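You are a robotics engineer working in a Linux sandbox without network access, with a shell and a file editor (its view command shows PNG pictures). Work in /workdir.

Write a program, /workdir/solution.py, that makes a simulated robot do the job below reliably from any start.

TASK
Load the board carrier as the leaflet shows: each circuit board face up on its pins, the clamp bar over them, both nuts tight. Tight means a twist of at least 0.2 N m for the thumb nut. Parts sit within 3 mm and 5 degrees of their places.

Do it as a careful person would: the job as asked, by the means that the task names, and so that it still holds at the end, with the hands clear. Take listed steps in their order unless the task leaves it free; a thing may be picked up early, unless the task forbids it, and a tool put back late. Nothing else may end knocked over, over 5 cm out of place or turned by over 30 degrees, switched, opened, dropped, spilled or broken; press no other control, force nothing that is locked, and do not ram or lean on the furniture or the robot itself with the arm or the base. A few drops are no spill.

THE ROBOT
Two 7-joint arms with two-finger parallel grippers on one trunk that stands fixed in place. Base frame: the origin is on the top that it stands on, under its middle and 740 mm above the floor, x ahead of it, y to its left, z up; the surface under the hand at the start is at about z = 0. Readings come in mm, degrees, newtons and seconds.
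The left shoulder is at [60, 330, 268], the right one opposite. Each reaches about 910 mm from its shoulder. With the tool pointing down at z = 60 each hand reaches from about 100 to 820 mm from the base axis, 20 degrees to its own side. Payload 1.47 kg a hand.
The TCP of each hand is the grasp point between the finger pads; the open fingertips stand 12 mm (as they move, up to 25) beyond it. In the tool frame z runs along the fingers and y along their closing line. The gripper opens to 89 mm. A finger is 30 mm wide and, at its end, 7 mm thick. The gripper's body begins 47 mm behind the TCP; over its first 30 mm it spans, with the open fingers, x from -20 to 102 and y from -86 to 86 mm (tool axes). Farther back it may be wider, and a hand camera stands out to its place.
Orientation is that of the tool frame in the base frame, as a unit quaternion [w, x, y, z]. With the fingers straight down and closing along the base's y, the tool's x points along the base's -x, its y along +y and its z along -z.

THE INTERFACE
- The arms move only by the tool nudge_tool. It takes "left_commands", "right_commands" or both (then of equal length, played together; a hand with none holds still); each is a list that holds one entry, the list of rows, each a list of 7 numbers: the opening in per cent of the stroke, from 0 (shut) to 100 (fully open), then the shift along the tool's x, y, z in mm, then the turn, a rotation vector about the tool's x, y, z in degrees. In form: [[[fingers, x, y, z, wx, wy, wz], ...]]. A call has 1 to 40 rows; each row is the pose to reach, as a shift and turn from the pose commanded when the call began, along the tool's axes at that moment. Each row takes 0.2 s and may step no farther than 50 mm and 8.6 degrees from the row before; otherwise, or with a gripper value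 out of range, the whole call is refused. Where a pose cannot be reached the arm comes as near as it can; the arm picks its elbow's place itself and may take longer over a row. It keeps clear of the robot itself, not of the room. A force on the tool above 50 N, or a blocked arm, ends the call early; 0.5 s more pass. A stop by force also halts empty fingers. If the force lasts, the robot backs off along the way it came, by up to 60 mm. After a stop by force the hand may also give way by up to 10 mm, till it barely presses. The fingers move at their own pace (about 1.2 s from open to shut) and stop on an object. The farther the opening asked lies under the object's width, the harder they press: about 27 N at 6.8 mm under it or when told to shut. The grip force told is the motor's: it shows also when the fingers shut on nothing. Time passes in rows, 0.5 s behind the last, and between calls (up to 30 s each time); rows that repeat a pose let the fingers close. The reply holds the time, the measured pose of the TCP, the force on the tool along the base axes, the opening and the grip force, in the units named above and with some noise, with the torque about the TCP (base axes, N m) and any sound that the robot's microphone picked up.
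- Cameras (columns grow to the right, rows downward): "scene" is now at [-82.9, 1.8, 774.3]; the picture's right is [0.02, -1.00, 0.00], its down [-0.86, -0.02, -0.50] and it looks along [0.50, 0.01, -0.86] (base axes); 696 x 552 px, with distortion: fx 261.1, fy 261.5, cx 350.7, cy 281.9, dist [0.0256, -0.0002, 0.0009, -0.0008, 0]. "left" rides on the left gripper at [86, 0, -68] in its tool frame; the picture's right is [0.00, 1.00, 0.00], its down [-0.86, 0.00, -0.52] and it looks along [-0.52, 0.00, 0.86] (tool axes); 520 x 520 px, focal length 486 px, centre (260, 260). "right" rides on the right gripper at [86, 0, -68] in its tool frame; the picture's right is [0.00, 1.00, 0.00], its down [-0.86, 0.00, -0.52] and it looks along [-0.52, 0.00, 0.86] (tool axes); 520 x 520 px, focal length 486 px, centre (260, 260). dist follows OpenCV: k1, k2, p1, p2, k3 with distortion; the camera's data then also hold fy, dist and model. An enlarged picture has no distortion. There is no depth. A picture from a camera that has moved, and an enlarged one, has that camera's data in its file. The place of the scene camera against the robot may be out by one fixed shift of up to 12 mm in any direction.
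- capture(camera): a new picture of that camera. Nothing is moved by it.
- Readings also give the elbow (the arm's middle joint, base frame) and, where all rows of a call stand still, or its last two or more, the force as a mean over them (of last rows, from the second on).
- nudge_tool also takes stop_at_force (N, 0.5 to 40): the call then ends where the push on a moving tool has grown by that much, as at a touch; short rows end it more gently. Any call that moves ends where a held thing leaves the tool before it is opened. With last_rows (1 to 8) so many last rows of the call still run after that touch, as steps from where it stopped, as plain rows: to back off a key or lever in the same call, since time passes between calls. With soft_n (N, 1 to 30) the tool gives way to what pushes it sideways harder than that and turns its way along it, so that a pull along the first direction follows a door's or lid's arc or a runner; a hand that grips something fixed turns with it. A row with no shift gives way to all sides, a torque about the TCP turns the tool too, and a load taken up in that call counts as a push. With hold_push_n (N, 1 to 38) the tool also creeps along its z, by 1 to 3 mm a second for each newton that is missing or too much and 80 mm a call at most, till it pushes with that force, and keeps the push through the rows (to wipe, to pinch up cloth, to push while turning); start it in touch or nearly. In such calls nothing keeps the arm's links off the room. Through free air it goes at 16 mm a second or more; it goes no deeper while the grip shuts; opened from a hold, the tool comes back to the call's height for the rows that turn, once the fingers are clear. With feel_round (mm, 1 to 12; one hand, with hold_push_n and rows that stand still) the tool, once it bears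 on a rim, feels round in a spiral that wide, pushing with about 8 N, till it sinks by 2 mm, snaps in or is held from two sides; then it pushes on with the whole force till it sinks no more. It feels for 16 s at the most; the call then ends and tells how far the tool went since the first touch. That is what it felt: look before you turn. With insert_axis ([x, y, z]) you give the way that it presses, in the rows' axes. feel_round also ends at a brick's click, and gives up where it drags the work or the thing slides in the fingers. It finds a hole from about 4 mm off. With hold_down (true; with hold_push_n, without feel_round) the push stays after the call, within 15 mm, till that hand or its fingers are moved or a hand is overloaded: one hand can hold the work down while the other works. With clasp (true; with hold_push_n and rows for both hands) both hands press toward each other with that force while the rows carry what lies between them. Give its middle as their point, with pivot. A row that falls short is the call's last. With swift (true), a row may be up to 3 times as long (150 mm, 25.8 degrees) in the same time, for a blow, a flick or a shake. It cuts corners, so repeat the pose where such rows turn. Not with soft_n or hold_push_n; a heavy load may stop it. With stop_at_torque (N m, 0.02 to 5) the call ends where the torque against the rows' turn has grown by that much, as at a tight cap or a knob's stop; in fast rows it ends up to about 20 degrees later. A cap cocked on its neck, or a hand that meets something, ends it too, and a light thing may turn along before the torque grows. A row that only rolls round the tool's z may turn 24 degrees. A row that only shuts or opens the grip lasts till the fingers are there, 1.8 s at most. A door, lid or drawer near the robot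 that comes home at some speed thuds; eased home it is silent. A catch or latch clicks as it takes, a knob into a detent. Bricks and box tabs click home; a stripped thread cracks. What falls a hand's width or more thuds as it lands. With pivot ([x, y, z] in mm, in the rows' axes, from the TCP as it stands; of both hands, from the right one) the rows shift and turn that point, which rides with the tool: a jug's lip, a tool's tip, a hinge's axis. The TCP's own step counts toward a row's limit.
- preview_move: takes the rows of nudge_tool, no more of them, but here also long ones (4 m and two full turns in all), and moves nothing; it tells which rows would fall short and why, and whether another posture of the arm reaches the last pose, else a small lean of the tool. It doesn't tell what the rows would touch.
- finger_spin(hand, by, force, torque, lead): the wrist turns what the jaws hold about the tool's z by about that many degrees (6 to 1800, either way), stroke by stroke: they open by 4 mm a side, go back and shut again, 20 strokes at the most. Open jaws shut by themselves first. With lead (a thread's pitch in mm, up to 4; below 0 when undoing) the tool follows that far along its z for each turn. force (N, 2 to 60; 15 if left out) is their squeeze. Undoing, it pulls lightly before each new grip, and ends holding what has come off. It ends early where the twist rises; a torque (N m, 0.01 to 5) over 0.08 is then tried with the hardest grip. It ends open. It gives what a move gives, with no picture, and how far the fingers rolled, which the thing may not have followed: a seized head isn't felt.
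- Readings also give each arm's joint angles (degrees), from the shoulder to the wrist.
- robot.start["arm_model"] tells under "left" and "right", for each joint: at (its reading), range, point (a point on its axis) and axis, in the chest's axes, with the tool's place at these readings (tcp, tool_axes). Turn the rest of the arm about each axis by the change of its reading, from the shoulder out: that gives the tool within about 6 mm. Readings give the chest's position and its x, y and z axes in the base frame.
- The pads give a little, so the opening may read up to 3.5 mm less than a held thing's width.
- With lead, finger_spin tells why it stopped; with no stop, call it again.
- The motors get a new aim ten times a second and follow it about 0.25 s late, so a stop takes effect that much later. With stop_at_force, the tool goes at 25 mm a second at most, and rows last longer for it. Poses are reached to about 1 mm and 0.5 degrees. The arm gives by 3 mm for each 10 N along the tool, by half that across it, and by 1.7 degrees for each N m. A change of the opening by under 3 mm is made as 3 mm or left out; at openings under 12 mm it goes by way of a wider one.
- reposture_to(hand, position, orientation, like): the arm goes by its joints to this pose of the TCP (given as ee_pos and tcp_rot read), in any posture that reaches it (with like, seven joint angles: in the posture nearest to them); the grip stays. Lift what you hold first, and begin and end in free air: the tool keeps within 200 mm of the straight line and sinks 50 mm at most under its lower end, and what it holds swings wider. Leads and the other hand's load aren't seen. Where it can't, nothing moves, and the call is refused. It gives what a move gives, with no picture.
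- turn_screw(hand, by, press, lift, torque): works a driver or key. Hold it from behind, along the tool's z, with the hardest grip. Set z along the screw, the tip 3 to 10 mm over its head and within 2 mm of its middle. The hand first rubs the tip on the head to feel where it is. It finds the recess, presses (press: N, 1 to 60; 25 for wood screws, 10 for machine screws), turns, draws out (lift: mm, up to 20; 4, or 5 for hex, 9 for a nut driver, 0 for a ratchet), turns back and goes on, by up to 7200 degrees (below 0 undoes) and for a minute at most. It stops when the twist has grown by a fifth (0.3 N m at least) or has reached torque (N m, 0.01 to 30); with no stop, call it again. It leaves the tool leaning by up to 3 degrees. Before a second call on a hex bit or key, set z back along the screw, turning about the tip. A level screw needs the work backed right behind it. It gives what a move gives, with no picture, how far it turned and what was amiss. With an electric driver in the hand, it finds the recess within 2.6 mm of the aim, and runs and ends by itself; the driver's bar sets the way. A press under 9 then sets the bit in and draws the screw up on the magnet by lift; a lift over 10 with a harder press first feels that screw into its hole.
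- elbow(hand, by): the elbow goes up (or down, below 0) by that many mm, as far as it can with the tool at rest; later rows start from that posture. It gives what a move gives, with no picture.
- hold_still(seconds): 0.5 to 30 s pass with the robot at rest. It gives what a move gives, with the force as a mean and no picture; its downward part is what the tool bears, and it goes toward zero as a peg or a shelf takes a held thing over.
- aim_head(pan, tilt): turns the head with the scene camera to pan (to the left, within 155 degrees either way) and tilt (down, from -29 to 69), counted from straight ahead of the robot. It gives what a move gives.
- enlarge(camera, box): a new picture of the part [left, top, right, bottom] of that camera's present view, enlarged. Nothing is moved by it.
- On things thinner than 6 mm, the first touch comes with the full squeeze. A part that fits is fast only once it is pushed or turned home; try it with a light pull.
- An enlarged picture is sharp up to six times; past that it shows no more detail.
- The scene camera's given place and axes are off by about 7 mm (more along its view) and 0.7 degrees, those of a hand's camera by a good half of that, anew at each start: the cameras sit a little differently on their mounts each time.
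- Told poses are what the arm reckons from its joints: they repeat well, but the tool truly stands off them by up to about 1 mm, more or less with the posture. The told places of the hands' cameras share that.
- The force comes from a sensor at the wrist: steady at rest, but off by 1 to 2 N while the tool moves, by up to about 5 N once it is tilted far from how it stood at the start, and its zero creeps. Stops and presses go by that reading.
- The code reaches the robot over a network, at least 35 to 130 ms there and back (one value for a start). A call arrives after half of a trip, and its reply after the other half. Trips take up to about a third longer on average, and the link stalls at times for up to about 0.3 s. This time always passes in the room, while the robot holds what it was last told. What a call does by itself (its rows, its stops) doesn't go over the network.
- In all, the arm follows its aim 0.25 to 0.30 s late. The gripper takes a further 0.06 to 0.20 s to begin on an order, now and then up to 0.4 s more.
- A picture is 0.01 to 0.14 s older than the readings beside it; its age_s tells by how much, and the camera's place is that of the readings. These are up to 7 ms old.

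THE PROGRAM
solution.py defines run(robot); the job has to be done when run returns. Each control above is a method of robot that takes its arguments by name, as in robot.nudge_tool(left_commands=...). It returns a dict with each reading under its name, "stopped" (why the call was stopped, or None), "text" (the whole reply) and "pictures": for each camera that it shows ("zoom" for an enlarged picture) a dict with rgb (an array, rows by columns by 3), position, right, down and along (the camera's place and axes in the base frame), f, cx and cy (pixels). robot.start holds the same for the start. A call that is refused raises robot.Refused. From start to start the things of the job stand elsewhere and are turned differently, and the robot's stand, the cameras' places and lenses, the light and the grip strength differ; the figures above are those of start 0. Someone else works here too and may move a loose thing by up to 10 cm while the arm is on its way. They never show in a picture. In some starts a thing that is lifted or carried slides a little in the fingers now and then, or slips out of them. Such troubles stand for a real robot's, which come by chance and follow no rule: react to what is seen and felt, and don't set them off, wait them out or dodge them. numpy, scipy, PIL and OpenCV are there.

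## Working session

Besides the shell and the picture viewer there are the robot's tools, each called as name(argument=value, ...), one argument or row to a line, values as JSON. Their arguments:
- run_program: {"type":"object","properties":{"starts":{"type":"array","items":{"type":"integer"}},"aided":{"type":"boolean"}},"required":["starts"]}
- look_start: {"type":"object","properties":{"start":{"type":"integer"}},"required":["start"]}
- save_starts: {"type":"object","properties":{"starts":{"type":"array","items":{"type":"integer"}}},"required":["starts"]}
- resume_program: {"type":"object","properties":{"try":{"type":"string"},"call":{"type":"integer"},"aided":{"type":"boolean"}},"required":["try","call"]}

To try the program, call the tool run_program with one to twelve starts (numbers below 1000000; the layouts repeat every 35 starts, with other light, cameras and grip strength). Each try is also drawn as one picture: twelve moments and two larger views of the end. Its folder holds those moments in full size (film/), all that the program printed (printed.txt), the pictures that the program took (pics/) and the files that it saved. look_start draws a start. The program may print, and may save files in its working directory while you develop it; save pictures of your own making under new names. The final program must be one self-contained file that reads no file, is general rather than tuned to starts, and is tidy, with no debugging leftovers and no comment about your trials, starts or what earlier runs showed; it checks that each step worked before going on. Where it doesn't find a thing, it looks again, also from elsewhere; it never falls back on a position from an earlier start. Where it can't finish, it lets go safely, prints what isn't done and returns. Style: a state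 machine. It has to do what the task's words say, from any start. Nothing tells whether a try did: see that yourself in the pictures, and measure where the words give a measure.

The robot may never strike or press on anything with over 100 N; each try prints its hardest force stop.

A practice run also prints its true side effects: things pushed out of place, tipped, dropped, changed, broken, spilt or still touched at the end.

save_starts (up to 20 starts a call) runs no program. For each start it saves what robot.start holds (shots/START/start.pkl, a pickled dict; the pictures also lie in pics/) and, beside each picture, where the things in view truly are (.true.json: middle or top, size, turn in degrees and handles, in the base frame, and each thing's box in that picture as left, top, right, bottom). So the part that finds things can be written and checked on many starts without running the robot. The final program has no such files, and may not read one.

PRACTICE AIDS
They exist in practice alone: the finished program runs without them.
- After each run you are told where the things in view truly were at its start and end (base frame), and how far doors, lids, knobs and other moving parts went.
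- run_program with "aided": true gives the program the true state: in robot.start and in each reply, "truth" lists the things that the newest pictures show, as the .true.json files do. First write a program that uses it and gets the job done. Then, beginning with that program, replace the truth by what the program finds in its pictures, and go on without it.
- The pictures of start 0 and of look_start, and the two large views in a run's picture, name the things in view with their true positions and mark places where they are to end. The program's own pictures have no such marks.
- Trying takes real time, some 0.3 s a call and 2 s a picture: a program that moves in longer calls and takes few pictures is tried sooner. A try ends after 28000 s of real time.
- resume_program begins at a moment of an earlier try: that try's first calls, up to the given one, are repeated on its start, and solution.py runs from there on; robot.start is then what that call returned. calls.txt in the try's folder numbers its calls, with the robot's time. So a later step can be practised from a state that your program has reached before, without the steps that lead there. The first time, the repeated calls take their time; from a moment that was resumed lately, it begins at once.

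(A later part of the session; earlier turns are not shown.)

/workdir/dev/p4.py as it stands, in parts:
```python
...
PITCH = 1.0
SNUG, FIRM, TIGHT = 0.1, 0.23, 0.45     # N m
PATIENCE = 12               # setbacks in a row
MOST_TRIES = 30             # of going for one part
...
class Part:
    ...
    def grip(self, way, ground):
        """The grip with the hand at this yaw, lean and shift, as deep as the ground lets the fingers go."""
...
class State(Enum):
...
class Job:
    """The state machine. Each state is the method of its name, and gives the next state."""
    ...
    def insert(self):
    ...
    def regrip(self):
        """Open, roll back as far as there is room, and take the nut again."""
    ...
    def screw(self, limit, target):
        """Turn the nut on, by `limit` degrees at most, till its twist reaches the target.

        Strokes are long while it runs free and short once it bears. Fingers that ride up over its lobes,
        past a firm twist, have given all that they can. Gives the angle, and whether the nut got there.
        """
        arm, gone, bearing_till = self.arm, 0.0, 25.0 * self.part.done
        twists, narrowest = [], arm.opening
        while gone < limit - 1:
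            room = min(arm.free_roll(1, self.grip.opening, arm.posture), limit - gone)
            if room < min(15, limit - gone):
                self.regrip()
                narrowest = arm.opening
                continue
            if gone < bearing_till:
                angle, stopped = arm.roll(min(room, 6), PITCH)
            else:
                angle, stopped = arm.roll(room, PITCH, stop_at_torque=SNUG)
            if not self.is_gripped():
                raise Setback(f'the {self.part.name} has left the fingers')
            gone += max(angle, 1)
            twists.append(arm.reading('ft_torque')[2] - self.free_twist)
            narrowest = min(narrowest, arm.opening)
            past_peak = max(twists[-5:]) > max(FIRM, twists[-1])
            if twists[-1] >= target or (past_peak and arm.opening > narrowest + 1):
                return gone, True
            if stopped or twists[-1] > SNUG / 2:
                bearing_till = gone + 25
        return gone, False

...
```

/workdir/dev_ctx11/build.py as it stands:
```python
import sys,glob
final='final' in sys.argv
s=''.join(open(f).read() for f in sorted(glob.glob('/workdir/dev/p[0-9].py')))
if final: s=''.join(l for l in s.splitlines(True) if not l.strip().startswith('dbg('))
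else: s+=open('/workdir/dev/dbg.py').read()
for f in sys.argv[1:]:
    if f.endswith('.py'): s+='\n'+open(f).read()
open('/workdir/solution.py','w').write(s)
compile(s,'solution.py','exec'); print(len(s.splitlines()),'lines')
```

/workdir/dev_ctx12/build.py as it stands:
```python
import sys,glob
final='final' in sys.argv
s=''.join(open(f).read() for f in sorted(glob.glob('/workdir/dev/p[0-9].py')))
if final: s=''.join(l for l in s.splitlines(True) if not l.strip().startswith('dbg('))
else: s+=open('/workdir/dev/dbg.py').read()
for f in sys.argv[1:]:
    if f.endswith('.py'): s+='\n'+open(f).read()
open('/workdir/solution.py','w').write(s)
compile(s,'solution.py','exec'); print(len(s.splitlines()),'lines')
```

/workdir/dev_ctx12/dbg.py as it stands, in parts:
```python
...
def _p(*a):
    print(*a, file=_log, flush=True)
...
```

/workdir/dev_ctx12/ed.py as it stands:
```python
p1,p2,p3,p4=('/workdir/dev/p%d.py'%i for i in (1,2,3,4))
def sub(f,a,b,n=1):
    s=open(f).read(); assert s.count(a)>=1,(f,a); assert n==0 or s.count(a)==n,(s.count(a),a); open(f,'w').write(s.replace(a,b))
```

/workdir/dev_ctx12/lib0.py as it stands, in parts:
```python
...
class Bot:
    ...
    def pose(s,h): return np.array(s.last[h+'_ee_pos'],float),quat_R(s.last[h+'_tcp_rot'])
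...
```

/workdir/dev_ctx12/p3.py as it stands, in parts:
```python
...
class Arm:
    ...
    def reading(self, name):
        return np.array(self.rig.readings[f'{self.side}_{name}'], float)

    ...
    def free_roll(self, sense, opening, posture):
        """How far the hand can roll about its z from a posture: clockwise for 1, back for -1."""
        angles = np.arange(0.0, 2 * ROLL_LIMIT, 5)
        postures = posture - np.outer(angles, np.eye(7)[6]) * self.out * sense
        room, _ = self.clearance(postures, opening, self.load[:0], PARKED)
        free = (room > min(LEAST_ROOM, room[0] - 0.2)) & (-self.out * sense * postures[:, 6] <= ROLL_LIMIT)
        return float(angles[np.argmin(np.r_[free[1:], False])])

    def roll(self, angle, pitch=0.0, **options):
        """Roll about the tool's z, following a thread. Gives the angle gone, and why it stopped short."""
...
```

```bash
cd /workdir && grep -n "def roll" -A32 dev/p3.py; cat > dev/x21.py <<'EOF'
# practice: go on over the lobes and report the nut's true turn
def _truth(self):
    r=self.rig.robot.capture(camera=self.arm.side) if hasattr(self.rig,'robot') else None
    out=[]
    for t in (r.get('truth') or []):
        if 'nut' in str(t.get('name')): out.append({k:t[k] for k in t if k in('middle','turn','turned','turn_deg','yaw')})
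    return out
def _screw(self, limit, target):
    arm=self.arm; gone=0; n=0
    first=True
    while gone<1000:
        room=arm.free_roll(1,self.grip.opening,arm.posture)
        if room<15:
            self.regrip(); continue
        if gone<380:
            angle,stopped=arm.roll(room,PITCH,stop_at_torque=SNUG)
        else:
            angle,stopped=arm.roll(min(room,6),PITCH)
        gone+=max(angle,1); n+=1
        if gone>440 and n%4==0:
            _p('GONE',round(gone),'T',round(float(arm.reading('ft_torque')[2]-self.free_twist),2),arm.opening,_truth(self))
        if gone>760: break
    return gone,True
Job.screw=_screw
_verify=Job.verify
def _v(self):
    return State.FINISH
Job.verify=_v
EOF
grep -n "class Rig" -A40 dev/p3.py | head -80; cat shots/*/pics/000_left.true.json 2>/dev/null | head -30
```

```text
371:    def roll(self, angle, pitch=0.0, **options):
372-        """Roll about the tool's z, following a thread. Gives the angle gone, and why it stopped short."""
373-        count, wrist = int(np.ceil(abs(angle) / 24)), self.posture[6]
374-        shares = [*np.arange(1, count + 1) / count, 1, 1]
375-        reply = self.nudge(np.outer(shares, [0, 0, pitch * angle / 360, 0, 0, angle]), **options)
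376-        if reply['stopped']:
377-            roughly = self.out * (wrist - self.posture[6])
378-            angle = roughly + wrap(yaw_of(inverse(self.aim) @ self.pose) - roughly)
379-        self.aim = self.aim @ pose_at(z=pitch * angle / 360, yaw=angle)
380-        dbg('roll', self, angle, reply)
381-        return angle, reply['stopped']
382-
383-    def set_opening(self, opening):
384-        self.fingers = float(np.clip(opening / STROKE * 100, 0, 100))
385-        self.nudge(np.zeros((3, 6)))
386-        dbg('grip', self, opening, self.rig.readings)
387-
388-    def look(self):
389-        """A view of the hand's camera, without the fingers."""
390-        view = View(self.rig.picture(self.side), self.mount)
391-        inner, tip = self.opening / 2 - 0.5, tip_reach(self.opening) + 2
392-        for side in (-1, 1):
393-            view.hide(carry(self.pose, [(x, side * (inner + y), z) for x in (-17, 17) for y, z in (
394-                (0, tip), (10, tip), (17, tip - 14), (22, -20), (0, -20))]))
395-        dbg('view', self.side, view)
396-        return view
129:class Rig:
130-    """The robot, with its newest readings."""
131-
132-    def __init__(self, robot):
133-        self.robot, self.readings, self.room = robot, robot.start, Room()
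134-        self.arms = {side: Arm(self, side) for side in ('left', 'right')}
135-
136-    def call(self, control, **arguments):
137-        try:
138-            reply = getattr(self.robot, control)(**arguments)
139-        except self.robot.Refused as refusal:
140-            raise Setback(f'{control} was refused: {refusal}') from refusal
141-        if 'left_ee_pos' in reply:
142-            self.readings = reply
143-        return reply
144-
145-    def picture(self, camera, box=None):
146-        if box is None:
147-            return self.call('capture', camera=camera)['pictures'][camera]
148-        return self.call('enlarge', camera=camera, box=[int(b) for b in box])['pictures']['zoom']
149-
150-
151-class Arm:
152-    """One arm with its gripper and its camera."""
153-
154-    def __init__(self, rig, side):
155-        self.rig, self.side, self.out = rig, side, 1 if side == 'left' else -1
156-        self.chain = Chain(rig.readings['arm_model'][side], np.array(rig.readings['chest position']))
157-        self.fingers, self.aim = 100.0, self.pose   # as last commanded
158-        self.base = pose_at(*self.chain.points[0, :2])
159-        self.mount = np.eye(4)          # the camera's mounting error
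160-        self.load = np.zeros((0, 4))    # balls round what is held, in the tool's frame
161-
162-    def reading(self, name):
163-        return np.array(self.rig.readings[f'{self.side}_{name}'], float)
164-
165-    @property
166-    def other(self):
167-        return self.rig.arms['right' if self.side == 'left' else 'left']
168-
169-    @property
{"time_s": 0.0, "things": [{"name": "board carrier", "centre": [325.0, -30.0, 20.0], "size": [320.0, 184.0, 41.0], "yaw": -81.0, "tilt": 0, "foot_top_z": [0.0, 41.0], "box": [0, 0, 290, 76]}, {"name": "narrow circuit board", "centre": [352.0, 340.0, 16.0], "size": [34.0, 72.0, 2.0], "yaw": -68.0, "tilt": 0, "foot_top_z": [15.0, 17.0]}, {"name": "large circuit board", "centre": [384.0, -288.0, 16.0], "size": [50.0, 72.0, 2.0], "yaw": -117.0, "tilt": 0, "foot_top_z": [15.0, 17.0]}, {"name": "small circuit board", "centre": [263.0, 305.0, 16.0], "size": [34.0, 50.0, 2.0], "yaw": -68.0, "tilt": 0, "foot_top_z": [15.0, 17.0]}, {"name": "square circuit board", "centre": [383.0, 262.0, 16.0], "size": [50.0, 50.0, 2.0], "yaw": -68.0, "tilt": 0, "foot_top_z": [15.0, 17.0], "box": [462, 0, 520, 75]}, {"name": "square circuit board", "centre": [469.0, -331.0, 16.0], "size": [50.0, 50.0, 2.0], "yaw": 63.0, "tilt": 0, "foot_top_z": [15.0, 17.0]}, {"name": "narrow circuit board", "centre": [345.0, -362.0, 16.0], "size": [34.0, 72.0, 2.0], "yaw": 63.0, "tilt": 0, "foot_top_z": [15.0, 17.0]}, {"name": "large circuit board", "centre": [294.0, 227.0, 16.0], "size": [50.0, 72.0, 2.0], "yaw": 112.0, "tilt": 0, "foot_top_z": [15.0, 17.0]}, {"name": "small circuit board", "centre": [431.0, -406.0, 16.0], "size": [34.0, 50.0, 2.0], "yaw": 63.0, "tilt": 0, "foot_top_z": [15.0, 17.0]}, {"name": "clamp bar", "centre": [473.0, -31.0, 6.0], "size": [320.0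, 28.0, 12.0], "yaw": -91.0, "tilt": 0, "foot_top_z": [0.0, 12.0], "box": [0, 141, 266, 192]}, {"name": "thumb nut", "centre": [532.0, 242.0, 9.0], "size": [27.0, 27.0, 18.0], "yaw": 94.0, "tilt": 0, "foot_top_z": [0.0, 18.0], "box": [403, 228, 447, 269]}, {"name": "thumb nut", "centre": [523.0, -158.0, 9.0], "size": [27.0, 27.0, 18.0], "yaw": -129.0, "tilt": 0, "foot_top_z": [0.0, 18.0]}, {"name": "board rest", "centre": [407.0, -347.0, 8.0], "size": [170.0, 190.0, 15.0], "yaw": -117.0, "tilt": 0, "foot_top_z": [0.0, 15.0]}, {"name": "board rest", "centre": [323.0, 284.0, 8.0], "size": [170.0, 190.0, 15.0], "yaw": -68.0, "tilt": 0, "foot_top_z": [0.0, 15.0], "box": [417, 0, 520, 117]}, {"name": "leaflet", "centre": [662.0, -39.0, 133.0], "size": [420.0, 193.0, 265.0], "yaw": -91.0, "tilt": 0, "foot_top_z": [0.0, 265.0], "box": [0, 280, 335, 520]}]}{"time_s": 0.0, "things": [{"name": "board carrier", "centre": [303.0, -35.0, 20.0], "size": [320.0, 184.0, 41.0], "yaw": 77.0, "tilt": 0, "foot_top_z": [0.0, 41.0], "box": [0, 0, 323, 165]}, {"name": "narrow circuit board", "centre": [381.0, 338.0, 16.0], "size": [34.0, 72.0, 2.0], "yaw": -86.0, "tilt": 0, "foot_top_z": [15.0, 17.0]}, {"name": "large circuit board", "centre": [211.0, -280.0, 16.0], "size": [50.0, 72.0, 2.0], "yaw": -91.0, "tilt": 0, "foot_top_z": [15.0, 17.0]}, {"name": "small circuit board", "centre": [285.0, 331.0, 16.0], "size": [34.0, 50.0, 2.0], "yaw": -86.0, "tilt": 0, "foot_top_z": [15.0, 17.0]}, {"name": "square circuit board", "centre": [387.0, 254.0, 16.0], "size": [50.0, 50.0, 2.0], "yaw": -86.0, "tilt": 0, "foot_top_z": [15.0, 17.0], "box": [458, 72, 520, 147]}, {"name": "square circuit board", "centre": [307.0, -283.0, 16.0], "size": [50.0, 50.0, 2.0], "yaw": 89.0, "tilt": 0, "foot_top_z": [15.0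, 17.0]}, {"name": "narrow circuit board", "centre": [209.0, -364.0, 16.0], "size": [34.0, 72.0, 2.0], "yaw": 89.0, "tilt": 0, "foot_top_z": [15.0, 17.0]}, {"name": "large circuit board", "centre": [291.0, 247.0, 16.0], "size": [50.0, 72.0, 2.0], "yaw": 94.0, "tilt": 0, "foot_top_z": [15.0, 17.0], "box": [476, 0, 520, 20]}, {"name": "small circuit board", "centre": [305.0, -367.0, 16.0], "size": [34.0, 50.0, 2.0], "yaw": 89.0, "tilt": 0, "foot_top_z": [15.0, 17.0]}, {"name": "clamp bar", "centre": [463.0, -53.0, 6.0], "size": [320.0, 28.0, 12.0], "yaw": -89.0, "tilt": 0, "foot_top_z": [0.0, 12.0], "box": [0, 183, 288, 225]}, {"name": "thumb nut", "centre": [516.0, -99.0, 9.0], "size": [27.0, 27.0, 18.0], "yaw": 78.0, "tilt": 0, "foot_top_z": [0.0, 18.0], "box": [26, 248, 63, 282]}, {"name": "thumb nut", "centre": [498.0, -366.0, 9.0], "size": [27.0, 27.0, 18.0], "yaw": 175.0, "tilt": 0, "foot_top_z": [0.0, 18.0]}, {"name": "board rest", "centre": [258.0, -323.0, 8.0], "size": [170.0, 190.0, 15.0], "yaw": -91.0, "tilt": 0, "foot_top_z": [0.0, 15.0]}, {"name": "leaflet", "centre": [668.0, 1.0, 133.0], "size": [420.0, 193.0, 265.0], "yaw": -91.0, "tilt": 0, "foot_top_z": [0.0, 265.0], "box": [0, 310, 428, 520]}, {"name": "board rest", "centre": [336.0, 293.0, 8.0], "size": [170.0, 190.0, 15.0], "yaw": -86.0, "tilt": 0, "foot_top_z": [0.0, 15.0], "box": [424, 0, 520, 171]}]}{"time_s": 0.0, "things": [{"name": "board carrier", "centre": [272.0, 141.0, 20.0], "size": [320.0, 184.0, 41.0], "yaw": -3.0, "tilt": 0, "foot_top_z": [0.0, 41.0]}, {"name": "narrow circuit board", "centre": [362.0, 507.0, 16.0], "size": [34.0, 72.0, 2.0], "yaw": -89.0, "tilt": 0, "foot_top_z": [15.0, 17.0], "box": [215, 30, 262, 128]}, {"name": "large circuit board", "centre": [195.0, -75.0, 16.0], "size":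 [50.0, 72.0, 2.0], "yaw": -108.0, "tilt": 0, "foot_top_z": [15.0, 17.0]}, {"name": "square circuit board", "centre": [364.0, 423.0, 16.0], "size": [50.0, 50.0, 2.0], "yaw": -89.0, "tilt": 0, "foot_top_z": [15.0, 17.0], "box": [94, 48, 168, 117]}, {"name": "square circuit board", "centre": [287.0, -104.0, 16.0], "size": [50.0, 50.0, 2.0], "yaw": 72.0, "tilt": 0, "foot_top_z": [15.0, 17.0]}, {"name": "narrow circuit board", "centre": [170.0, -155.0, 16.0], "size": [34.0, 72.0, 2.0], "yaw": 72.0, "tilt": 0, "foot_top_z": [15.0, 17.0]}, {"name": "small circuit board", "centre": [261.0, -184.0, 16.0], "size": [34.0, 50.0, 2.0], "yaw": 72.0, "tilt": 0, "foot_top_z": [15.0, 17.0]}, {"name": "clamp bar", "centre": [490.0, 176.0, 6.0], "size": [320.0, 28.0, 12.0], "yaw": -91.0, "tilt": 0, "foot_top_z": [0.0, 12.0], "box": [0, 207, 65, 241]}, {"name": "thumb nut", "centre": [312.0, 327.0, 9.0], "size": [27.0, 27.0, 18.0], "yaw": -113.0, "tilt": 0, "foot_top_z": [0.0, 18.0], "box": [0, 0, 16, 28]}, {"name": "thumb nut", "centre": [460.0, -52.0, 9.0], "size": [27.0, 27.0, 18.0], "yaw": 143.0, "tilt": 0, "foot_top_z": [0.0, 18.0]}, {"name": "board rest", "centre": [315.0, 463.0, 8.0], "size": [170.0, 190.0, 15.0], "yaw": -89.0, "tilt": 0, "foot_top_z": [0.0, 15.0], "box": [67, 0, 296, 139]}, {"name": "leaflet", "centre": [634.0, 203.0, 133.0], "size": [420.0, 193.0, 265.0], "yaw": -87.0, "tilt": 0, "foot_top_z": [0.0, 265.0], "box": [0, 253, 170, 520]}, {"name": "board rest", "centre": [228.0, -130.0, 8.0], "size": [170.0, 190.0, 15.0], "yaw": -108.0, "tilt": 0, "foot_top_z": [0.0, 15.0]}]}{"time_s": 0.0, "things": [{"name": "board carrier", "centre": [296.0, 80.0, 20.0], "size": [320.0, 184.0, 41.0], "yaw": -86.0, "tilt": 0, "foot_top_z": [0.0, 41.0]}, {"name": "narrow circuit board",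 "centre": [405.0, 399.0, 16.0], "size": [34.0, 72.0, 2.0], "yaw": -86.0, "tilt": 0, "foot_top_z": [15.0, 17.0], "box": [461, 0, 520, 77]}, {"name": "large circuit board", "centre": [348.0, -218.0, 16.0], "size": [50.0, 72.0, 2.0], "yaw": -69.0, "tilt": 0, "foot_top_z": [15.0, 17.0]}, {"name": "small circuit board", "centre": [309.0, 392.0, 16.0], "size": [34.0, 50.0, 2.0], "yaw": -86.0, "tilt": 0, "foot_top_z": [15.0, 17.0]}, {"name": "square circuit board", "centre": [411.0, 315.0, 16.0], "size": [50.0, 50.0, 2.0], "yaw": -86.0, "tilt": 0, "foot_top_z": [15.0, 17.0], "box": [303, 0, 395, 70]}, {"name": "square circuit board", "centre": [437.0, -183.0, 16.0], "size": [50.0, 50.0, 2.0], "yaw": 111.0, "tilt": 0, "foot_top_z": [15.0, 17.0]}, {"name": "narrow circuit board", "centre": [378.0, -296.0, 16.0], "size": [34.0, 72.0, 2.0], "yaw": 111.0, "tilt": 0, "foot_top_z": [15.0, 17.0]}, {"name": "large circuit board", "centre": [316.0, 308.0, 16.0], "size": [50.0, 72.0, 2.0], "yaw": 94.0, "tilt": 0, "foot_top_z": [15.0, 17.0]}, {"name": "small circuit board", "centre": [468.0, -261.0, 16.0], "size": [34.0, 50.0, 2.0], "yaw": 111.0, "tilt": 0, "foot_top_z": [15.0, 17.0]}, {"name": "clamp bar", "centre": [495.0, 86.0, 6.0], "size": [320.0, 28.0, 12.0], "yaw": -81.0, "tilt": 0, "foot_top_z": [0.0, 12.0], "box": [0, 96, 230, 181]}, {"name": "thumb nut", "centre": [336.0, 501.0, 9.0], "size": [27.0, 27.0, 18.0], "yaw": -63.0, "tilt": 0, "foot_top_z": [0.0, 18.0]}, {"name": "thumb nut", "centre": [153.0, -249.0, 9.0], "size": [27.0, 27.0, 18.0], "yaw": -84.0, "tilt": 0, "foot_top_z": [0.0, 18.0]}, {"name": "leaflet", "centre": [659.0, 162.0, 133.0], "size": [420.0, 193.0, 265.0], "yaw": -93.0, "tilt": 0, "foot_top_z": [0.0, 265.0], "box": [0, 241, 446, 520]}, {"name": "board rest",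 "centre": [360.0, 353.0, 8.0], "size": [170.0, 190.0, 15.0], "yaw": -86.0, "tilt": 0, "foot_top_z": [0.0, 15.0], "box": [269, 0, 520, 105]}, {"name": "board rest", "centre": [408.0, -240.0, 8.0], "size": [170.0, 190.0, 15.0], "yaw": -69.0, "tilt": 0, "foot_top_z": [0.0, 15.0]}]}{"time_s": 0.0, "things": [{"name": "board carrier", "centre": [349.0, 30.0, 20.0], "size": [320.0, 184.0, 41.0], "yaw": -91.0, "tilt": 0, "foot_top_z": [0.0, 41.0], "box": [0, 0, 246, 157]}, {"name": "narrow circuit board", "centre": [416.0, 370.0, 16.0], "size": [34.0, 72.0, 2.0], "yaw": -104.0, "tilt": 0, "foot_top_z": [15.0, 17.0], "box": [469, 60, 520, 176]}, {"name": "large circuit board", "centre": [344.0, -227.0, 16.0], "size": [50.0, 72.0, 2.0], "yaw": -122.0, "tilt": 0, "foot_top_z": [15.0, 17.0]}, {"name": "small circuit board", "centre": [322.0, 393.0, 16.0], "size": [34.0, 50.0, 2.0], "yaw": -104.0, "tilt": 0, "foot_top_z": [15.0, 17.0]}, {"name": "square circuit board", "centre": [396.0, 288.0, 16.0], "size": [50.0, 50.0, 2.0], "yaw": -104.0, "tilt": 0, "foot_top_z": [15.0, 17.0], "box": [349, 37, 451, 135]}, {"name": "square circuit board", "centre": [426.0, -277.0, 16.0], "size": [50.0, 50.0, 2.0], "yaw": 58.0, "tilt": 0, "foot_top_z": [15.0, 17.0]}, {"name": "narrow circuit board", "centre": [300.0, -298.0, 16.0], "size": [34.0, 72.0, 2.0], "yaw": 58.0, "tilt": 0, "foot_top_z": [15.0, 17.0]}, {"name": "large circuit board", "centre": [302.0, 311.0, 16.0], "size": [50.0, 72.0, 2.0], "yaw": 76.0, "tilt": 0, "foot_top_z": [15.0, 17.0]}, {"name": "small circuit board", "centre": [382.0, -348.0, 16.0], "size": [34.0, 50.0, 2.0], "yaw": 58.0, "tilt": 0, "foot_top_z": [15.0, 17.0]}, {"name": "clamp bar", "centre": [476.0, 25.0, 6.0], "size": [320.0, 28.0, 12.0], "yaw": -90.0, "tilt": 0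, "foot_top_z": [0.0, 12.0], "box": [0, 177, 242, 218]}, {"name": "thumb nut", "centre": [514.0, 269.0, 9.0], "size": [27.0, 27.0, 18.0], "yaw": 112.0, "tilt": 0, "foot_top_z": [0.0, 18.0], "box": [332, 227, 369, 265]}, {"name": "thumb nut", "centre": [524.0, -54.0, 9.0], "size": [27.0, 27.0, 18.0], "yaw": -39.0, "tilt": 0, "foot_top_z": [0.0, 18.0]}, {"name": "board rest", "centre": [359.0, 341.0, 8.0], "size": [170.0, 190.0, 15.0], "yaw": -104.0, "tilt": 0, "foot_top_z": [0.0, 15.0], "box": [311, 0, 520, 188]}, {"name": "leaflet", "centre": [655.0, 25.0, 133.0], "size": [420.0, 193.0, 265.0], "yaw": -90.0, "tilt": 0, "foot_top_z": [0.0, 265.0], "box": [0, 287, 314, 520]}, {"name": "board rest", "centre": [363.0, -287.0, 8.0], "size": [170.0, 190.0, 15.0], "yaw": -122.0, "tilt": 0, "foot_top_z": [0.0, 15.0]}]}{"time_s": 0.0, "things": [{"name": "board carrier", "centre": [326.0, 88.0, 20.0], "size": [320.0, 184.0, 41.0], "yaw": -89.0, "tilt": 0, "foot_top_z": [0.0, 41.0]}, {"name": "narrow circuit board", "centre": [441.0, 450.0, 16.0], "size": [34.0, 72.0, 2.0], "yaw": -67.0, "tilt": 0, "foot_top_z": [15.0, 17.0], "box": [279, 2, 374, 144]}, {"name": "large circuit board", "centre": [389.0, -144.0, 16.0], "size": [50.0, 72.0, 2.0], "yaw": -91.0, "tilt": 0, "foot< truncated 52387 characters >tilt": 0, "foot_top_z": [15.0, 17.0]}, {"name": "small circuit board", "centre": [332.0, -202.0, 16.0], "size": [34.0, 50.0, 2.0], "yaw": 90.0, "tilt": 0, "foot_top_z": [15.0, 17.0]}, {"name": "clamp bar", "centre": [418.0, 66.0, 6.0], "size": [320.0, 28.0, 12.0], "yaw": -90.0, "tilt": 0, "foot_top_z": [0.0, 12.0]}, {"name": "thumb nut", "centre": [484.0, 355.0, 9.0], "size": [27.0, 27.0, 18.0], "yaw": 46.0, "tilt": 0, "foot_top_z": [0.0, 18.0], "box": [72, 184, 110, 220]}, {"name":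 "thumb nut", "centre": [417.0, -273.0, 9.0], "size": [27.0, 27.0, 18.0], "yaw": -75.0, "tilt": 0, "foot_top_z": [0.0, 18.0]}, {"name": "leaflet", "centre": [577.0, 3.0, 133.0], "size": [420.0, 193.0, 265.0], "yaw": -95.0, "tilt": 0, "foot_top_z": [0.0, 265.0]}, {"name": "board rest", "centre": [284.0, -160.0, 8.0], "size": [170.0, 190.0, 15.0], "yaw": -90.0, "tilt": 0, "foot_top_z": [0.0, 15.0]}, {"name": "board rest", "centre": [300.0, 436.0, 8.0], "size": [170.0, 190.0, 15.0], "yaw": -74.0, "tilt": 0, "foot_top_z": [0.0, 15.0], "box": [62, 0, 331, 113]}]}{"time_s": 0.0, "things": [{"name": "board carrier", "centre": [291.0, 187.0, 20.0], "size": [320.0, 184.0, 41.0], "yaw": -87.0, "tilt": 0, "foot_top_z": [0.0, 41.0], "box": [0, 0, 51, 90]}, {"name": "narrow circuit board", "centre": [433.0, 544.0, 16.0], "size": [34.0, 72.0, 2.0], "yaw": -91.0, "tilt": 0, "foot_top_z": [15.0, 17.0], "box": [290, 118, 342, 210]}, {"name": "large circuit board", "centre": [203.0, -67.0, 16.0], "size": [50.0, 72.0, 2.0], "yaw": -124.0, "tilt": 0, "foot_top_z": [15.0, 17.0]}, {"name": "small circuit board", "centre": [337.0, 546.0, 16.0], "size": [34.0, 50.0, 2.0], "yaw": -91.0, "tilt": 0, "foot_top_z": [15.0, 17.0], "box": [297, 0, 353, 67]}, {"name": "square circuit board", "centre": [431.0, 460.0, 16.0], "size": [50.0, 50.0, 2.0], "yaw": -91.0, "tilt": 0, "foot_top_z": [15.0, 17.0], "box": [168, 132, 238, 196]}, {"name": "square circuit board", "centre": [282.0, -122.0, 16.0], "size": [50.0, 50.0, 2.0], "yaw": 56.0, "tilt": 0, "foot_top_z": [15.0, 17.0]}, {"name": "narrow circuit board", "centre": [155.0, -137.0, 16.0], "size": [34.0, 72.0, 2.0], "yaw": 56.0, "tilt": 0, "foot_top_z": [15.0, 17.0]}, {"name": "large circuit board", "centre": [335.0, 462.0, 16.0], "size": [50.0, 72.0, 2.0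], "yaw": 89.0, "tilt": 0, "foot_top_z": [15.0, 17.0], "box": [157, 0, 236, 83]}, {"name": "small circuit board", "centre": [234.0, -191.0, 16.0], "size": [34.0, 50.0, 2.0], "yaw": 56.0, "tilt": 0, "foot_top_z": [15.0, 17.0]}, {"name": "clamp bar", "centre": [463.0, 208.0, 6.0], "size": [320.0, 28.0, 12.0], "yaw": -90.0, "tilt": 0, "foot_top_z": [0.0, 12.0], "box": [0, 182, 99, 219]}, {"name": "thumb nut", "centre": [619.0, 403.0, 9.0], "size": [27.0, 27.0, 18.0], "yaw": 15.0, "tilt": 0, "foot_top_z": [0.0, 18.0], "box": [143, 334, 173, 365]}, {"name": "thumb nut", "centre": [504.0, -28.0, 9.0], "size": [27.0, 27.0, 18.0], "yaw": 18.0, "tilt": 0, "foot_top_z": [0.0, 18.0]}, {"name": "leaflet", "centre": [662.0, 52.0, 133.0], "size": [420.0, 193.0, 265.0], "yaw": -89.0, "tilt": 0, "foot_top_z": [0.0, 265.0], "box": [0, 299, 30, 425]}, {"name": "board rest", "centre": [384.0, 503.0, 8.0], "size": [170.0, 190.0, 15.0], "yaw": -91.0, "tilt": 0, "foot_top_z": [0.0, 15.0], "box": [134, 0, 389, 215]}, {"name": "board rest", "centre": [219.0, -129.0, 8.0], "size": [170.0, 190.0, 15.0], "yaw": -124.0, "tilt": 0, "foot_top_z": [0.0, 15.0]}]}{"time_s": 0.0, "things": [{"name": "board carrier", "centre": [212.0, 84.0, 20.0], "size": [320.0, 184.0, 41.0], "yaw": 88.0, "tilt": 0, "foot_top_z": [0.0, 41.0]}, {"name": "narrow circuit board", "centre": [486.0, 409.0, 16.0], "size": [34.0, 72.0, 2.0], "yaw": -99.0, "tilt": 0, "foot_top_z": [15.0, 17.0], "box": [176, 52, 239, 173]}, {"name": "large circuit board", "centre": [321.0, -187.0, 16.0], "size": [50.0, 72.0, 2.0], "yaw": -82.0, "tilt": 0, "foot_top_z": [15.0, 17.0]}, {"name": "small circuit board", "centre": [391.0, 423.0, 16.0], "size": [34.0, 50.0, 2.0], "yaw": -99.0, "tilt": 0, "foot_top_z": [15.0, 17.0]}, {"name": "square circuit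 board", "centre": [474.0, 326.0, 16.0], "size": [50.0, 50.0, 2.0], "yaw": -99.0, "tilt": 0, "foot_top_z": [15.0, 17.0], "box": [25, 48, 112, 142]}, {"name": "square circuit board", "centre": [416.0, -173.0, 16.0], "size": [50.0, 50.0, 2.0], "yaw": 98.0, "tilt": 0, "foot_top_z": [15.0, 17.0]}, {"name": "narrow circuit board", "centre": [332.0, -270.0, 16.0], "size": [34.0, 72.0, 2.0], "yaw": 98.0, "tilt": 0, "foot_top_z": [15.0, 17.0]}, {"name": "large circuit board", "centre": [379.0, 340.0, 16.0], "size": [50.0, 72.0, 2.0], "yaw": 81.0, "tilt": 0, "foot_top_z": [15.0, 17.0]}, {"name": "small circuit board", "centre": [428.0, -256.0, 16.0], "size": [34.0, 50.0, 2.0], "yaw": 98.0, "tilt": 0, "foot_top_z": [15.0, 17.0]}, {"name": "clamp bar", "centre": [420.0, 81.0, 6.0], "size": [320.0, 28.0, 12.0], "yaw": -114.0, "tilt": 0, "foot_top_z": [0.0, 12.0]}, {"name": "thumb nut", "centre": [158.0, 346.0, 9.0], "size": [27.0, 27.0, 18.0], "yaw": -32.0, "tilt": 0, "foot_top_z": [0.0, 18.0]}, {"name": "thumb nut", "centre": [228.0, -154.0, 9.0], "size": [27.0, 27.0, 18.0], "yaw": 15.0, "tilt": 0, "foot_top_z": [0.0, 18.0]}, {"name": "board rest", "centre": [433.0, 374.0, 8.0], "size": [170.0, 190.0, 15.0], "yaw": -99.0, "tilt": 0, "foot_top_z": [0.0, 15.0], "box": [0, 0, 291, 186]}, {"name": "board rest", "centre": [374.0, -221.0, 8.0], "size": [170.0, 190.0, 15.0], "yaw": -82.0, "tilt": 0, "foot_top_z": [0.0, 15.0]}, {"name": "leaflet", "centre": [625.0, 45.0, 133.0], "size": [420.0, 193.0, 265.0], "yaw": -87.0, "tilt": 0, "foot_top_z": [0.0, 265.0], "box": [0, 207, 59, 368]}]}{"time_s": 0.0, "things": [{"name": "board carrier", "centre": [263.0, 35.0, 20.0], "size": [320.0, 184.0, 41.0], "yaw": 146.0, "tilt": 0, "foot_top_z": [0.0, 41.0], "box": [0, 0, 94, 144]}, {"name": "narrow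 circuit board", "centre": [410.0, 352.0, 16.0], "size": [34.0, 72.0, 2.0], "yaw": -112.0, "tilt": 0, "foot_top_z": [15.0, 17.0], "box": [500, 103, 520, 141]}, {"name": "large circuit board", "centre": [276.0, -205.0, 16.0], "size": [50.0, 72.0, 2.0], "yaw": -94.0, "tilt": 0, "foot_top_z": [15.0, 17.0]}, {"name": "small circuit board", "centre": [321.0, 389.0, 16.0], "size": [34.0, 50.0, 2.0], "yaw": -112.0, "tilt": 0, "foot_top_z": [15.0, 17.0]}, {"name": "square circuit board", "centre": [378.0, 275.0, 16.0], "size": [50.0, 50.0, 2.0], "yaw": -112.0, "tilt": 0, "foot_top_z": [15.0, 17.0], "box": [381, 0, 505, 89]}, {"name": "square circuit board", "centre": [371.0, -212.0, 16.0], "size": [50.0, 50.0, 2.0], "yaw": 86.0, "tilt": 0, "foot_top_z": [15.0, 17.0]}, {"name": "narrow circuit board", "centre": [269.0, -288.0, 16.0], "size": [34.0, 72.0, 2.0], "yaw": 86.0, "tilt": 0, "foot_top_z": [15.0, 17.0]}, {"name": "large circuit board", "centre": [289.0, 311.0, 16.0], "size": [50.0, 72.0, 2.0], "yaw": 68.0, "tilt": 0, "foot_top_z": [15.0, 17.0]}, {"name": "small circuit board", "centre": [365.0, -296.0, 16.0], "size": [34.0, 50.0, 2.0], "yaw": 86.0, "tilt": 0, "foot_top_z": [15.0, 17.0]}, {"name": "clamp bar", "centre": [489.0, -78.0, 6.0], "size": [320.0, 28.0, 12.0], "yaw": 87.0, "tilt": 0, "foot_top_z": [0.0, 12.0], "box": [0, 186, 135, 235]}, {"name": "thumb nut", "centre": [134.0, 236.0, 9.0], "size": [27.0, 27.0, 18.0], "yaw": -3.0, "tilt": 0, "foot_top_z": [0.0, 18.0]}, {"name": "thumb nut", "centre": [291.0, -395.0, 9.0], "size": [27.0, 27.0, 18.0], "yaw": 40.0, "tilt": 0, "foot_top_z": [0.0, 18.0]}, {"name": "board rest", "centre": [320.0, -250.0, 8.0], "size": [170.0, 190.0, 15.0], "yaw": -94.0, "tilt": 0, "foot_top_z": [0.0, 15.0]}, {"name": "leaflet", "centre":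 [636.0, 28.0, 133.0], "size": [420.0, 193.0, 265.0], "yaw": -90.0, "tilt": 0, "foot_top_z": [0.0, 265.0], "box": [0, 262, 372, 520]}, {"name": "board rest", "centre": [349.0, 332.0, 8.0], "size": [170.0, 190.0, 15.0], "yaw": -112.0, "tilt": 0, "foot_top_z": [0.0, 15.0], "box": [331, 0, 520, 159]}]}{"time_s": 0.0, "things": [{"name": "board carrier", "centre": [257.0, 96.0, 20.0], "size": [320.0, 184.0, 41.0], "yaw": 153.0, "tilt": 0, "foot_top_z": [0.0, 41.0], "box": [0, 0, 139, 171]}, {"name": "narrow circuit board", "centre": [382.0, 402.0, 16.0], "size": [34.0, 72.0, 2.0], "yaw": -90.0, "tilt": 0, "foot_top_z": [15.0, 17.0], "box": [415, 52, 478, 147]}, {"name": "large circuit board", "centre": [259.0, -200.0, 16.0], "size": [50.0, 72.0, 2.0], "yaw": -70.0, "tilt": 0, "foot_top_z": [15.0, 17.0]}, {"name": "small circuit board", "centre": [286.0, 402.0, 16.0], "size": [34.0, 50.0, 2.0], "yaw": -90.0, "tilt": 0, "foot_top_z": [15.0, 17.0]}, {"name": "square circuit board", "centre": [382.0, 318.0, 16.0], "size": [50.0, 50.0, 2.0], "yaw": -90.0, "tilt": 0, "foot_top_z": [15.0, 17.0], "box": [302, 67, 372, 134]}, {"name": "square circuit board", "centre": [349.0, -167.0, 16.0], "size": [50.0, 50.0, 2.0], "yaw": 110.0, "tilt": 0, "foot_top_z": [15.0, 17.0]}, {"name": "narrow circuit board", "centre": [287.0, -279.0, 16.0], "size": [34.0, 72.0, 2.0], "yaw": 110.0, "tilt": 0, "foot_top_z": [15.0, 17.0]}, {"name": "large circuit board", "centre": [286.0, 318.0, 16.0], "size": [50.0, 72.0, 2.0], "yaw": 90.0, "tilt": 0, "foot_top_z": [15.0, 17.0], "box": [308, 0, 380, 15]}, {"name": "small circuit board", "centre": [377.0, -246.0, 16.0], "size": [34.0, 50.0, 2.0], "yaw": 110.0, "tilt": 0, "foot_top_z": [15.0, 17.0]}, {"name": "clamp bar", "centre": [490.0, 94.0, 6.0], "size":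 [320.0, 28.0, 12.0], "yaw": -86.0, "tilt": 0, "foot_top_z": [0.0, 12.0], "box": [0, 193, 255, 242]}, {"name": "thumb nut", "centre": [538.0, 372.0, 9.0], "size": [27.0, 27.0, 18.0], "yaw": 33.0, "tilt": 0, "foot_top_z": [0.0, 18.0], "box": [364, 254, 395, 285]}, {"name": "thumb nut", "centre": [533.0, -221.0, 9.0], "size": [27.0, 27.0, 18.0], "yaw": -178.0, "tilt": 0, "foot_top_z": [0.0, 18.0]}, {"name": "leaflet", "centre": [650.0, 76.0, 133.0], "size": [420.0, 193.0, 265.0], "yaw": -84.0, "tilt": 0, "foot_top_z": [0.0, 265.0], "box": [0, 260, 297, 520]}, {"name": "board rest", "centre": [318.0, -223.0, 8.0], "size": [170.0, 190.0, 15.0], "yaw": -70.0, "tilt": 0, "foot_top_z": [0.0, 15.0]}, {"name": "board rest", "centre": [334.0, 360.0, 8.0], "size": [170.0, 190.0, 15.0], "yaw": -90.0, "tilt": 0, "foot_top_z": [0.0, 15.0], "box": [278, 0, 517, 155]}]}{"time_s": 0.0, "things": [{"name": "board carrier", "centre": [285.0, 35.0, 20.0], "size": [320.0, 184.0, 41.0], "yaw": -97.0, "tilt": 0, "foot_top_z": [0.0, 41.0], "box": [0, 0, 177, 107]}, {"name": "narrow circuit board", "centre": [308.0, 400.0, 16.0], "size": [34.0, 72.0, 2.0], "yaw": -87.0, "tilt": 0, "foot_top_z": [15.0, 17.0], "box": [481, 0, 520, 30]}, {"name": "large circuit board", "centre": [211.0, -215.0, 16.0], "size": [50.0, 72.0, 2.0], "yaw": -92.0, "tilt": 0, "foot_top_z": [15.0, 17.0]}, {"name": "small circuit board", "centre": [212.0, 395.0, 16.0], "size": [34.0, 50.0, 2.0], "yaw": -87.0, "tilt": 0, "foot_top_z": [15.0, 17.0]}, {"name": "square circuit board", "centre": [312.0, 317.0, 16.0], "size": [50.0, 50.0, 2.0], "yaw": -87.0, "tilt": 0, "foot_top_z": [15.0, 17.0], "box": [337, 0, 418, 20]}, {"name": "square circuit board", "centre": [307.0, -219.0, 16.0], "size": [50.0, 50.0, 2.0], "yaw": 88.0, "tilt":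 0, "foot_top_z": [15.0, 17.0]}, {"name": "narrow circuit board", "centre": [208.0, -299.0, 16.0], "size": [34.0, 72.0, 2.0], "yaw": 88.0, "tilt": 0, "foot_top_z": [15.0, 17.0]}, {"name": "large circuit board", "centre": [217.0, 311.0, 16.0], "size": [50.0, 72.0, 2.0], "yaw": 93.0, "tilt": 0, "foot_top_z": [15.0, 17.0]}, {"name": "small circuit board", "centre": [304.0, -303.0, 16.0], "size": [34.0, 50.0, 2.0], "yaw": 88.0, "tilt": 0, "foot_top_z": [15.0, 17.0]}, {"name": "clamp bar", "centre": [431.0, 64.0, 6.0], "size": [320.0, 28.0, 12.0], "yaw": -88.0, "tilt": 0, "foot_top_z": [0.0, 12.0], "box": [0, 129, 233, 177]}, {"name": "thumb nut", "centre": [492.0, 301.0, 9.0], "size": [27.0, 27.0, 18.0], "yaw": 147.0, "tilt": 0, "foot_top_z": [0.0, 18.0], "box": [313, 213, 348, 249]}, {"name": "thumb nut", "centre": [431.0, -185.0, 9.0], "size": [27.0, 27.0, 18.0], "yaw": 1.0, "tilt": 0, "foot_top_z": [0.0, 18.0]}, {"name": "leaflet", "centre": [586.0, 12.0, 133.0], "size": [420.0, 193.0, 265.0], "yaw": -87.0, "tilt": 0, "foot_top_z": [0.0, 265.0], "box": [0, 215, 241, 520]}, {"name": "board rest", "centre": [262.0, 356.0, 8.0], "size": [170.0, 190.0, 15.0], "yaw": -87.0, "tilt": 0, "foot_top_z": [0.0, 15.0], "box": [306, 0, 520, 56]}, {"name": "board rest", "centre": [257.0, -259.0, 8.0], "size": [170.0, 190.0, 15.0], "yaw": -92.0, "tilt": 0, "foot_top_z": [0.0, 15.0]}]}{"time_s": 0.0, "things": [{"name": "board carrier", "centre": [244.0, -58.0, 20.0], "size": [320.0, 184.0, 41.0], "yaw": 170.0, "tilt": 0, "foot_top_z": [0.0, 41.0], "box": [0, 0, 16, 96]}, {"name": "narrow circuit board", "centre": [347.0, 340.0, 16.0], "size": [34.0, 72.0, 2.0], "yaw": -63.0, "tilt": 0, "foot_top_z": [15.0, 17.0], "box": [502, 0, 520, 50]}, {"name": "large circuit board", "centre": [368.0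, -267.0, 16.0], "size": [50.0, 72.0, 2.0], "yaw": -90.0, "tilt": 0, "foot_top_z": [15.0, 17.0]}, {"name": "small circuit board", "centre": [262.0, 297.0, 16.0], "size": [34.0, 50.0, 2.0], "yaw": -63.0, "tilt": 0, "foot_top_z": [15.0, 17.0]}, {"name": "square circuit board", "centre": [385.0, 265.0, 16.0], "size": [50.0, 50.0, 2.0], "yaw": -63.0, "tilt": 0, "foot_top_z": [15.0, 17.0], "box": [346, 0, 445, 100]}, {"name": "square circuit board", "centre": [464.0, -266.0, 16.0], "size": [50.0, 50.0, 2.0], "yaw": 90.0, "tilt": 0, "foot_top_z": [15.0, 17.0]}, {"name": "narrow circuit board", "centre": [369.0, -351.0, 16.0], "size": [34.0, 72.0, 2.0], "yaw": 90.0, "tilt": 0, "foot_top_z": [15.0, 17.0]}, {"name": "large circuit board", "centre": [299.0, 222.0, 16.0], "size": [50.0, 72.0, 2.0], "yaw": 117.0, "tilt": 0, "foot_top_z": [15.0, 17.0]}, {"name": "small circuit board", "centre": [465.0, -350.0, 16.0], "size": [34.0, 50.0, 2.0], "yaw": 90.0, "tilt": 0, "foot_top_z": [15.0, 17.0]}, {"name": "clamp bar", "centre": [514.0, 25.0, 6.0], "size": [320.0, 28.0, 12.0], "yaw": -94.0, "tilt": 0, "foot_top_z": [0.0, 12.0], "box": [0, 198, 271, 249]}, {"name": "thumb nut", "centre": [252.0, 123.0, 9.0], "size": [27.0, 27.0, 18.0], "yaw": 137.0, "tilt": 0, "foot_top_z": [0.0, 18.0]}, {"name": "thumb nut", "centre": [267.0, -335.0, 9.0], "size": [27.0, 27.0, 18.0], "yaw": -133.0, "tilt": 0, "foot_top_z": [0.0, 18.0]}, {"name": "board rest", "centre": [417.0, -309.0, 8.0], "size": [170.0, 190.0, 15.0], "yaw": -90.0, "tilt": 0, "foot_top_z": [0.0, 15.0]}, {"name": "leaflet", "centre": [669.0, -42.0, 133.0], "size": [420.0, 193.0, 265.0], "yaw": -90.0, "tilt": 0, "foot_top_z": [0.0, 265.0], "box": [0, 280, 254, 520]}, {"name": "board rest", "centre": [323.0, 281.0, 8.0], "size": [170.0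, 190.0, 15.0], "yaw": -63.0, "tilt": 0, "foot_top_z": [0.0, 15.0], "box": [300, 0, 520, 135]}]}
```

```bash
cd /workdir && cat > dev/x21.py <<'EOF'
# practice: go on over the lobes and report the nut's true turn
def _truth(self):
    r=self.rig.robot.capture(camera=self.arm.side)
    tr=r.get('truth') or []
    if isinstance(tr,dict): tr=tr.get('things',[])
    p=self.arm.pose[:3,3]
    return [t.get('yaw') for t in tr if 'nut' in str(t.get('name')) and np.hypot(*(np.array(t['centre'][:2])-p[:2]))<20]
def _screw(self, limit, target):
    arm=self.arm; gone=0; n=0; T=[]
    while gone<760:
        room=arm.free_roll(1,self.grip.opening,arm.posture)
        if room<15:
            self.regrip(); _p('REGRIP'); continue
        if gone<330:
            angle,stopped=arm.roll(room,PITCH,stop_at_torque=SNUG)
        else:
            angle,stopped=arm.roll(min(room,6),PITCH)
        gone+=max(angle,1); n+=1
        T.append('%d/%.1f'%(100*(arm.reading('ft_torque')[2]-self.free_twist),arm.opening))
        if gone>400 and n%4==0:
            _p('GONE',round(gone),T,_truth(self)); T=[]
    return gone,True
Job.screw=_screw
def _v(self):
    return State.FINISH
Job.verify=_v
EOF
python dev/build.py dev/_resume.py dev/x21.py
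```

```text
2017 lines
```

resume_program(
  try="051_start357",
  call=355,
  aided=true,
)

```text
start 357: the program ran to its end; ended at 742 s after 97 calls; force stops 0; side effects: none; picture: runs/053_start357/film.png
truly, at the start (base frame, mm): board carrier middle [257.0, 97.0, 20.0], turned 153.0 degrees; narrow circuit board middle [382.0, 402.0, 16.0], turned -90.0 degrees; large circuit board middle [259.0, -200.0, 16.0], turned -70.0 degrees; small circuit board middle [286.0, 402.0, 16.0], turned -90.0 degrees; square circuit board middle [382.0, 318.0, 16.0], turned -90.0 degrees; square circuit board middle [349.0, -167.0, 16.0], turned 110.0 degrees; narrow circuit board middle [287.0, -279.0, 16.0], turned 110.0 degrees; large circuit board middle [286.0, 318.0, 16.0], turned 90.0 degrees; small circuit board middle [378.0, -246.0, 16.0], turned 110.0 degrees; clamp bar middle [490.0, 94.0, 6.0], turned -86.0 degrees; thumb nut middle [538.0, 372.0, 9.0], turned 33.0 degrees; thumb nut middle [534.0, -221.0, 9.0], turned -178.0 degrees; leaflet middle [650.0, 76.0, 133.0], turned -84.0 degrees; board rest middle [318.0, -223.0, 8.0], turned -70.0 degrees; board rest middle [334.0, 360.0, 8.0], turned -90.0 degrees
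truly, at the end (base frame, mm): board carrier middle [257.0, 96.0, 20.0], turned 153.0 degrees; narrow circuit board middle [334.0, 7.0, 22.0], turned 153.0 degrees; large circuit board middle [272.0, 39.0, 22.0], turned 153.0 degrees; small circuit board middle [215.0, 81.0, 22.0], turned 153.0 degrees; square circuit board middle [152.0, 113.0, 22.0], turned 153.0 degrees; square circuit board middle [362.0, 79.0, 22.0], turned -27.0 degrees; narrow circuit board middle [305.0, 121.0, 22.0], turned -27.0 degrees; large circuit board middle [243.0, 153.0, 22.0], turned -27.0 degrees; small circuit board middle [176.0, 175.0, 22.0], turned -27.0 degrees; clamp bar middle [257.0, 96.0, 29.0], turned -27.0 degrees; thumb nut middle [127.0, 163.0, 43.0], turned 21.0 degrees; thumb nut middle [387.0, 29.0, 43.0], turned -49.0 degrees
Not done: the second nut isn't tight
```

```bash
cd /workdir && grep -h "GONE\|REGRIP" runs/053_start357/printed.txt runs/053_start357/log.txt | awk '!s[$0]++' | cut -c1-150
```

```text
REGRIP
GONE 404 ['4/26.5', '5/26.5', '-8/26.9', '4/26.9', '3/26.9', '4/26.9', '8/26.9', '4/26.9', '6/26.9', '3/26.9', '7/26.9', '7/26.9'] [83.0]
GONE 428 ['6/26.9', '6/26.9', '4/26.5', '1/26.0'] [71.0]
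GONE 452 ['5/25.2', '7/24.8', '15/24.8', '7/24.8'] [54.0]
GONE 476 ['13/24.8', '8/24.8', '11/24.8', '16/24.8'] [30.0]
GONE 500 ['10/24.8', '16/24.8', '14/25.2', '15/25.2'] [7.0]
GONE 524 ['15/25.2', '19/25.2', '21/25.2', '22/25.2'] [-17.0]
GONE 548 ['23/25.2', '26/25.2', '8/26.0', '16/26.9'] [-28.0]
GONE 572 ['16/26.9', '9/26.9', '-1/26.5', '-6/26.0'] [-28.0]
GONE 596 ['12/25.2', '20/25.2', '14/26.0', '2/26.5'] [-31.0]
GONE 620 ['-5/25.6', '22/25.2', '30/25.2', '34/25.2'] [-42.0]
GONE 644 ['26/25.2', '26/26.0', '18/26.9', '15/26.9'] [-48.0]
GONE 668 ['2/26.9', '7/26.5', '-5/26.0', '11/24.8'] [-48.0]
GONE 692 ['22/25.6', '28/26.5', '21/26.9', '16/26.9'] [-48.0]
GONE 716 ['9/26.9', '4/26.5', '-10/25.6', '33/25.2'] [-48.0]
GONE 740 ['34/26.0', '20/26.5', '9/26.9', '5/26.9'] [-49.0]
GONE 764 ['-2/26.9', '1/26.0', '-11/25.2', '24/25.6'] [-49.0]
```

```bash
cd /workdir && python - <<'EOF'
import sys
sys.path.insert(0,'/workdir/dev')
from ed import *
sub(p4, """            past_peak = max(twists[-5:]) > max(FIRM, twists[-1])
            if twists[-1] >= target or (past_peak and arm.opening > narrowest + 1):
                return gone, True
""", """            if twists[-1] > FIRM:
                firm_at = min(firm_at, gone)
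            enough = FIRM if gone > firm_at + TWO_LOBES else AMPLE
            if twists[-1] >= target or (arm.opening > narrowest + 1 and max(twists[-5:]) > enough):
                return min(gone, firm_at), True
""")
sub(p4, """        Strokes are long while it runs free and short once it bears. Fingers that ride up over its lobes,
        past a firm twist, have given all that they can. Gives the angle, and whether the nut got there.
""", """        Strokes are long while it runs free and short once it bears. Fingers that ride up over its lobes may
        stop under an ample twist; under one that is only firm they go on, since the next lobes add to it.
        Gives the angle gone till it was firm, and whether the nut got there.
""")
sub(p4, """        twists, narrowest = [], arm.opening
""", """        twists, narrowest, firm_at = [], arm.opening, np.inf
""")
sub(p4, """SNUG, FIRM, TIGHT = 0.1, 0.23, 0.45     # N m
""", """SNUG, FIRM, AMPLE, TIGHT = 0.1, 0.23, 0.32, 0.45    # N m
TWO_LOBES = 110.0           # degrees
""")
EOF
grep -n "^STATE WIND" runs/051_start356/log.txt runs/043_start291/log.txt runs/051_start366/log.txt; python dev/build.py dev/_resume.py
```

```text
runs/051_start356/log.txt:381:STATE WIND first nut t=354 call 231
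runs/051_start356/log.txt:455:STATE WIND second nut t=456 call 283
runs/051_start356/log.txt:512:STATE WIND first nut t=557 call 328
runs/051_start356/log.txt:575:STATE WIND second nut t=634 call 379
runs/043_start291/log.txt:364:STATE WIND first nut t=327 call 218
runs/043_start291/log.txt:442:STATE WIND second nut t=439 call 274
runs/043_start291/log.txt:501:STATE WIND first nut t=538 call 321
runs/043_start291/log.txt:568:STATE WIND second nut t=618 call 376
runs/051_start366/log.txt:366:STATE WIND first nut t=350 call 220
runs/051_start366/log.txt:452:STATE WIND second nut t=465 call 280
runs/051_start366/log.txt:516:STATE WIND first nut t=576 call 332
runs/051_start366/log.txt:610:STATE WIND second nut t=700 call 413
1994 lines
```

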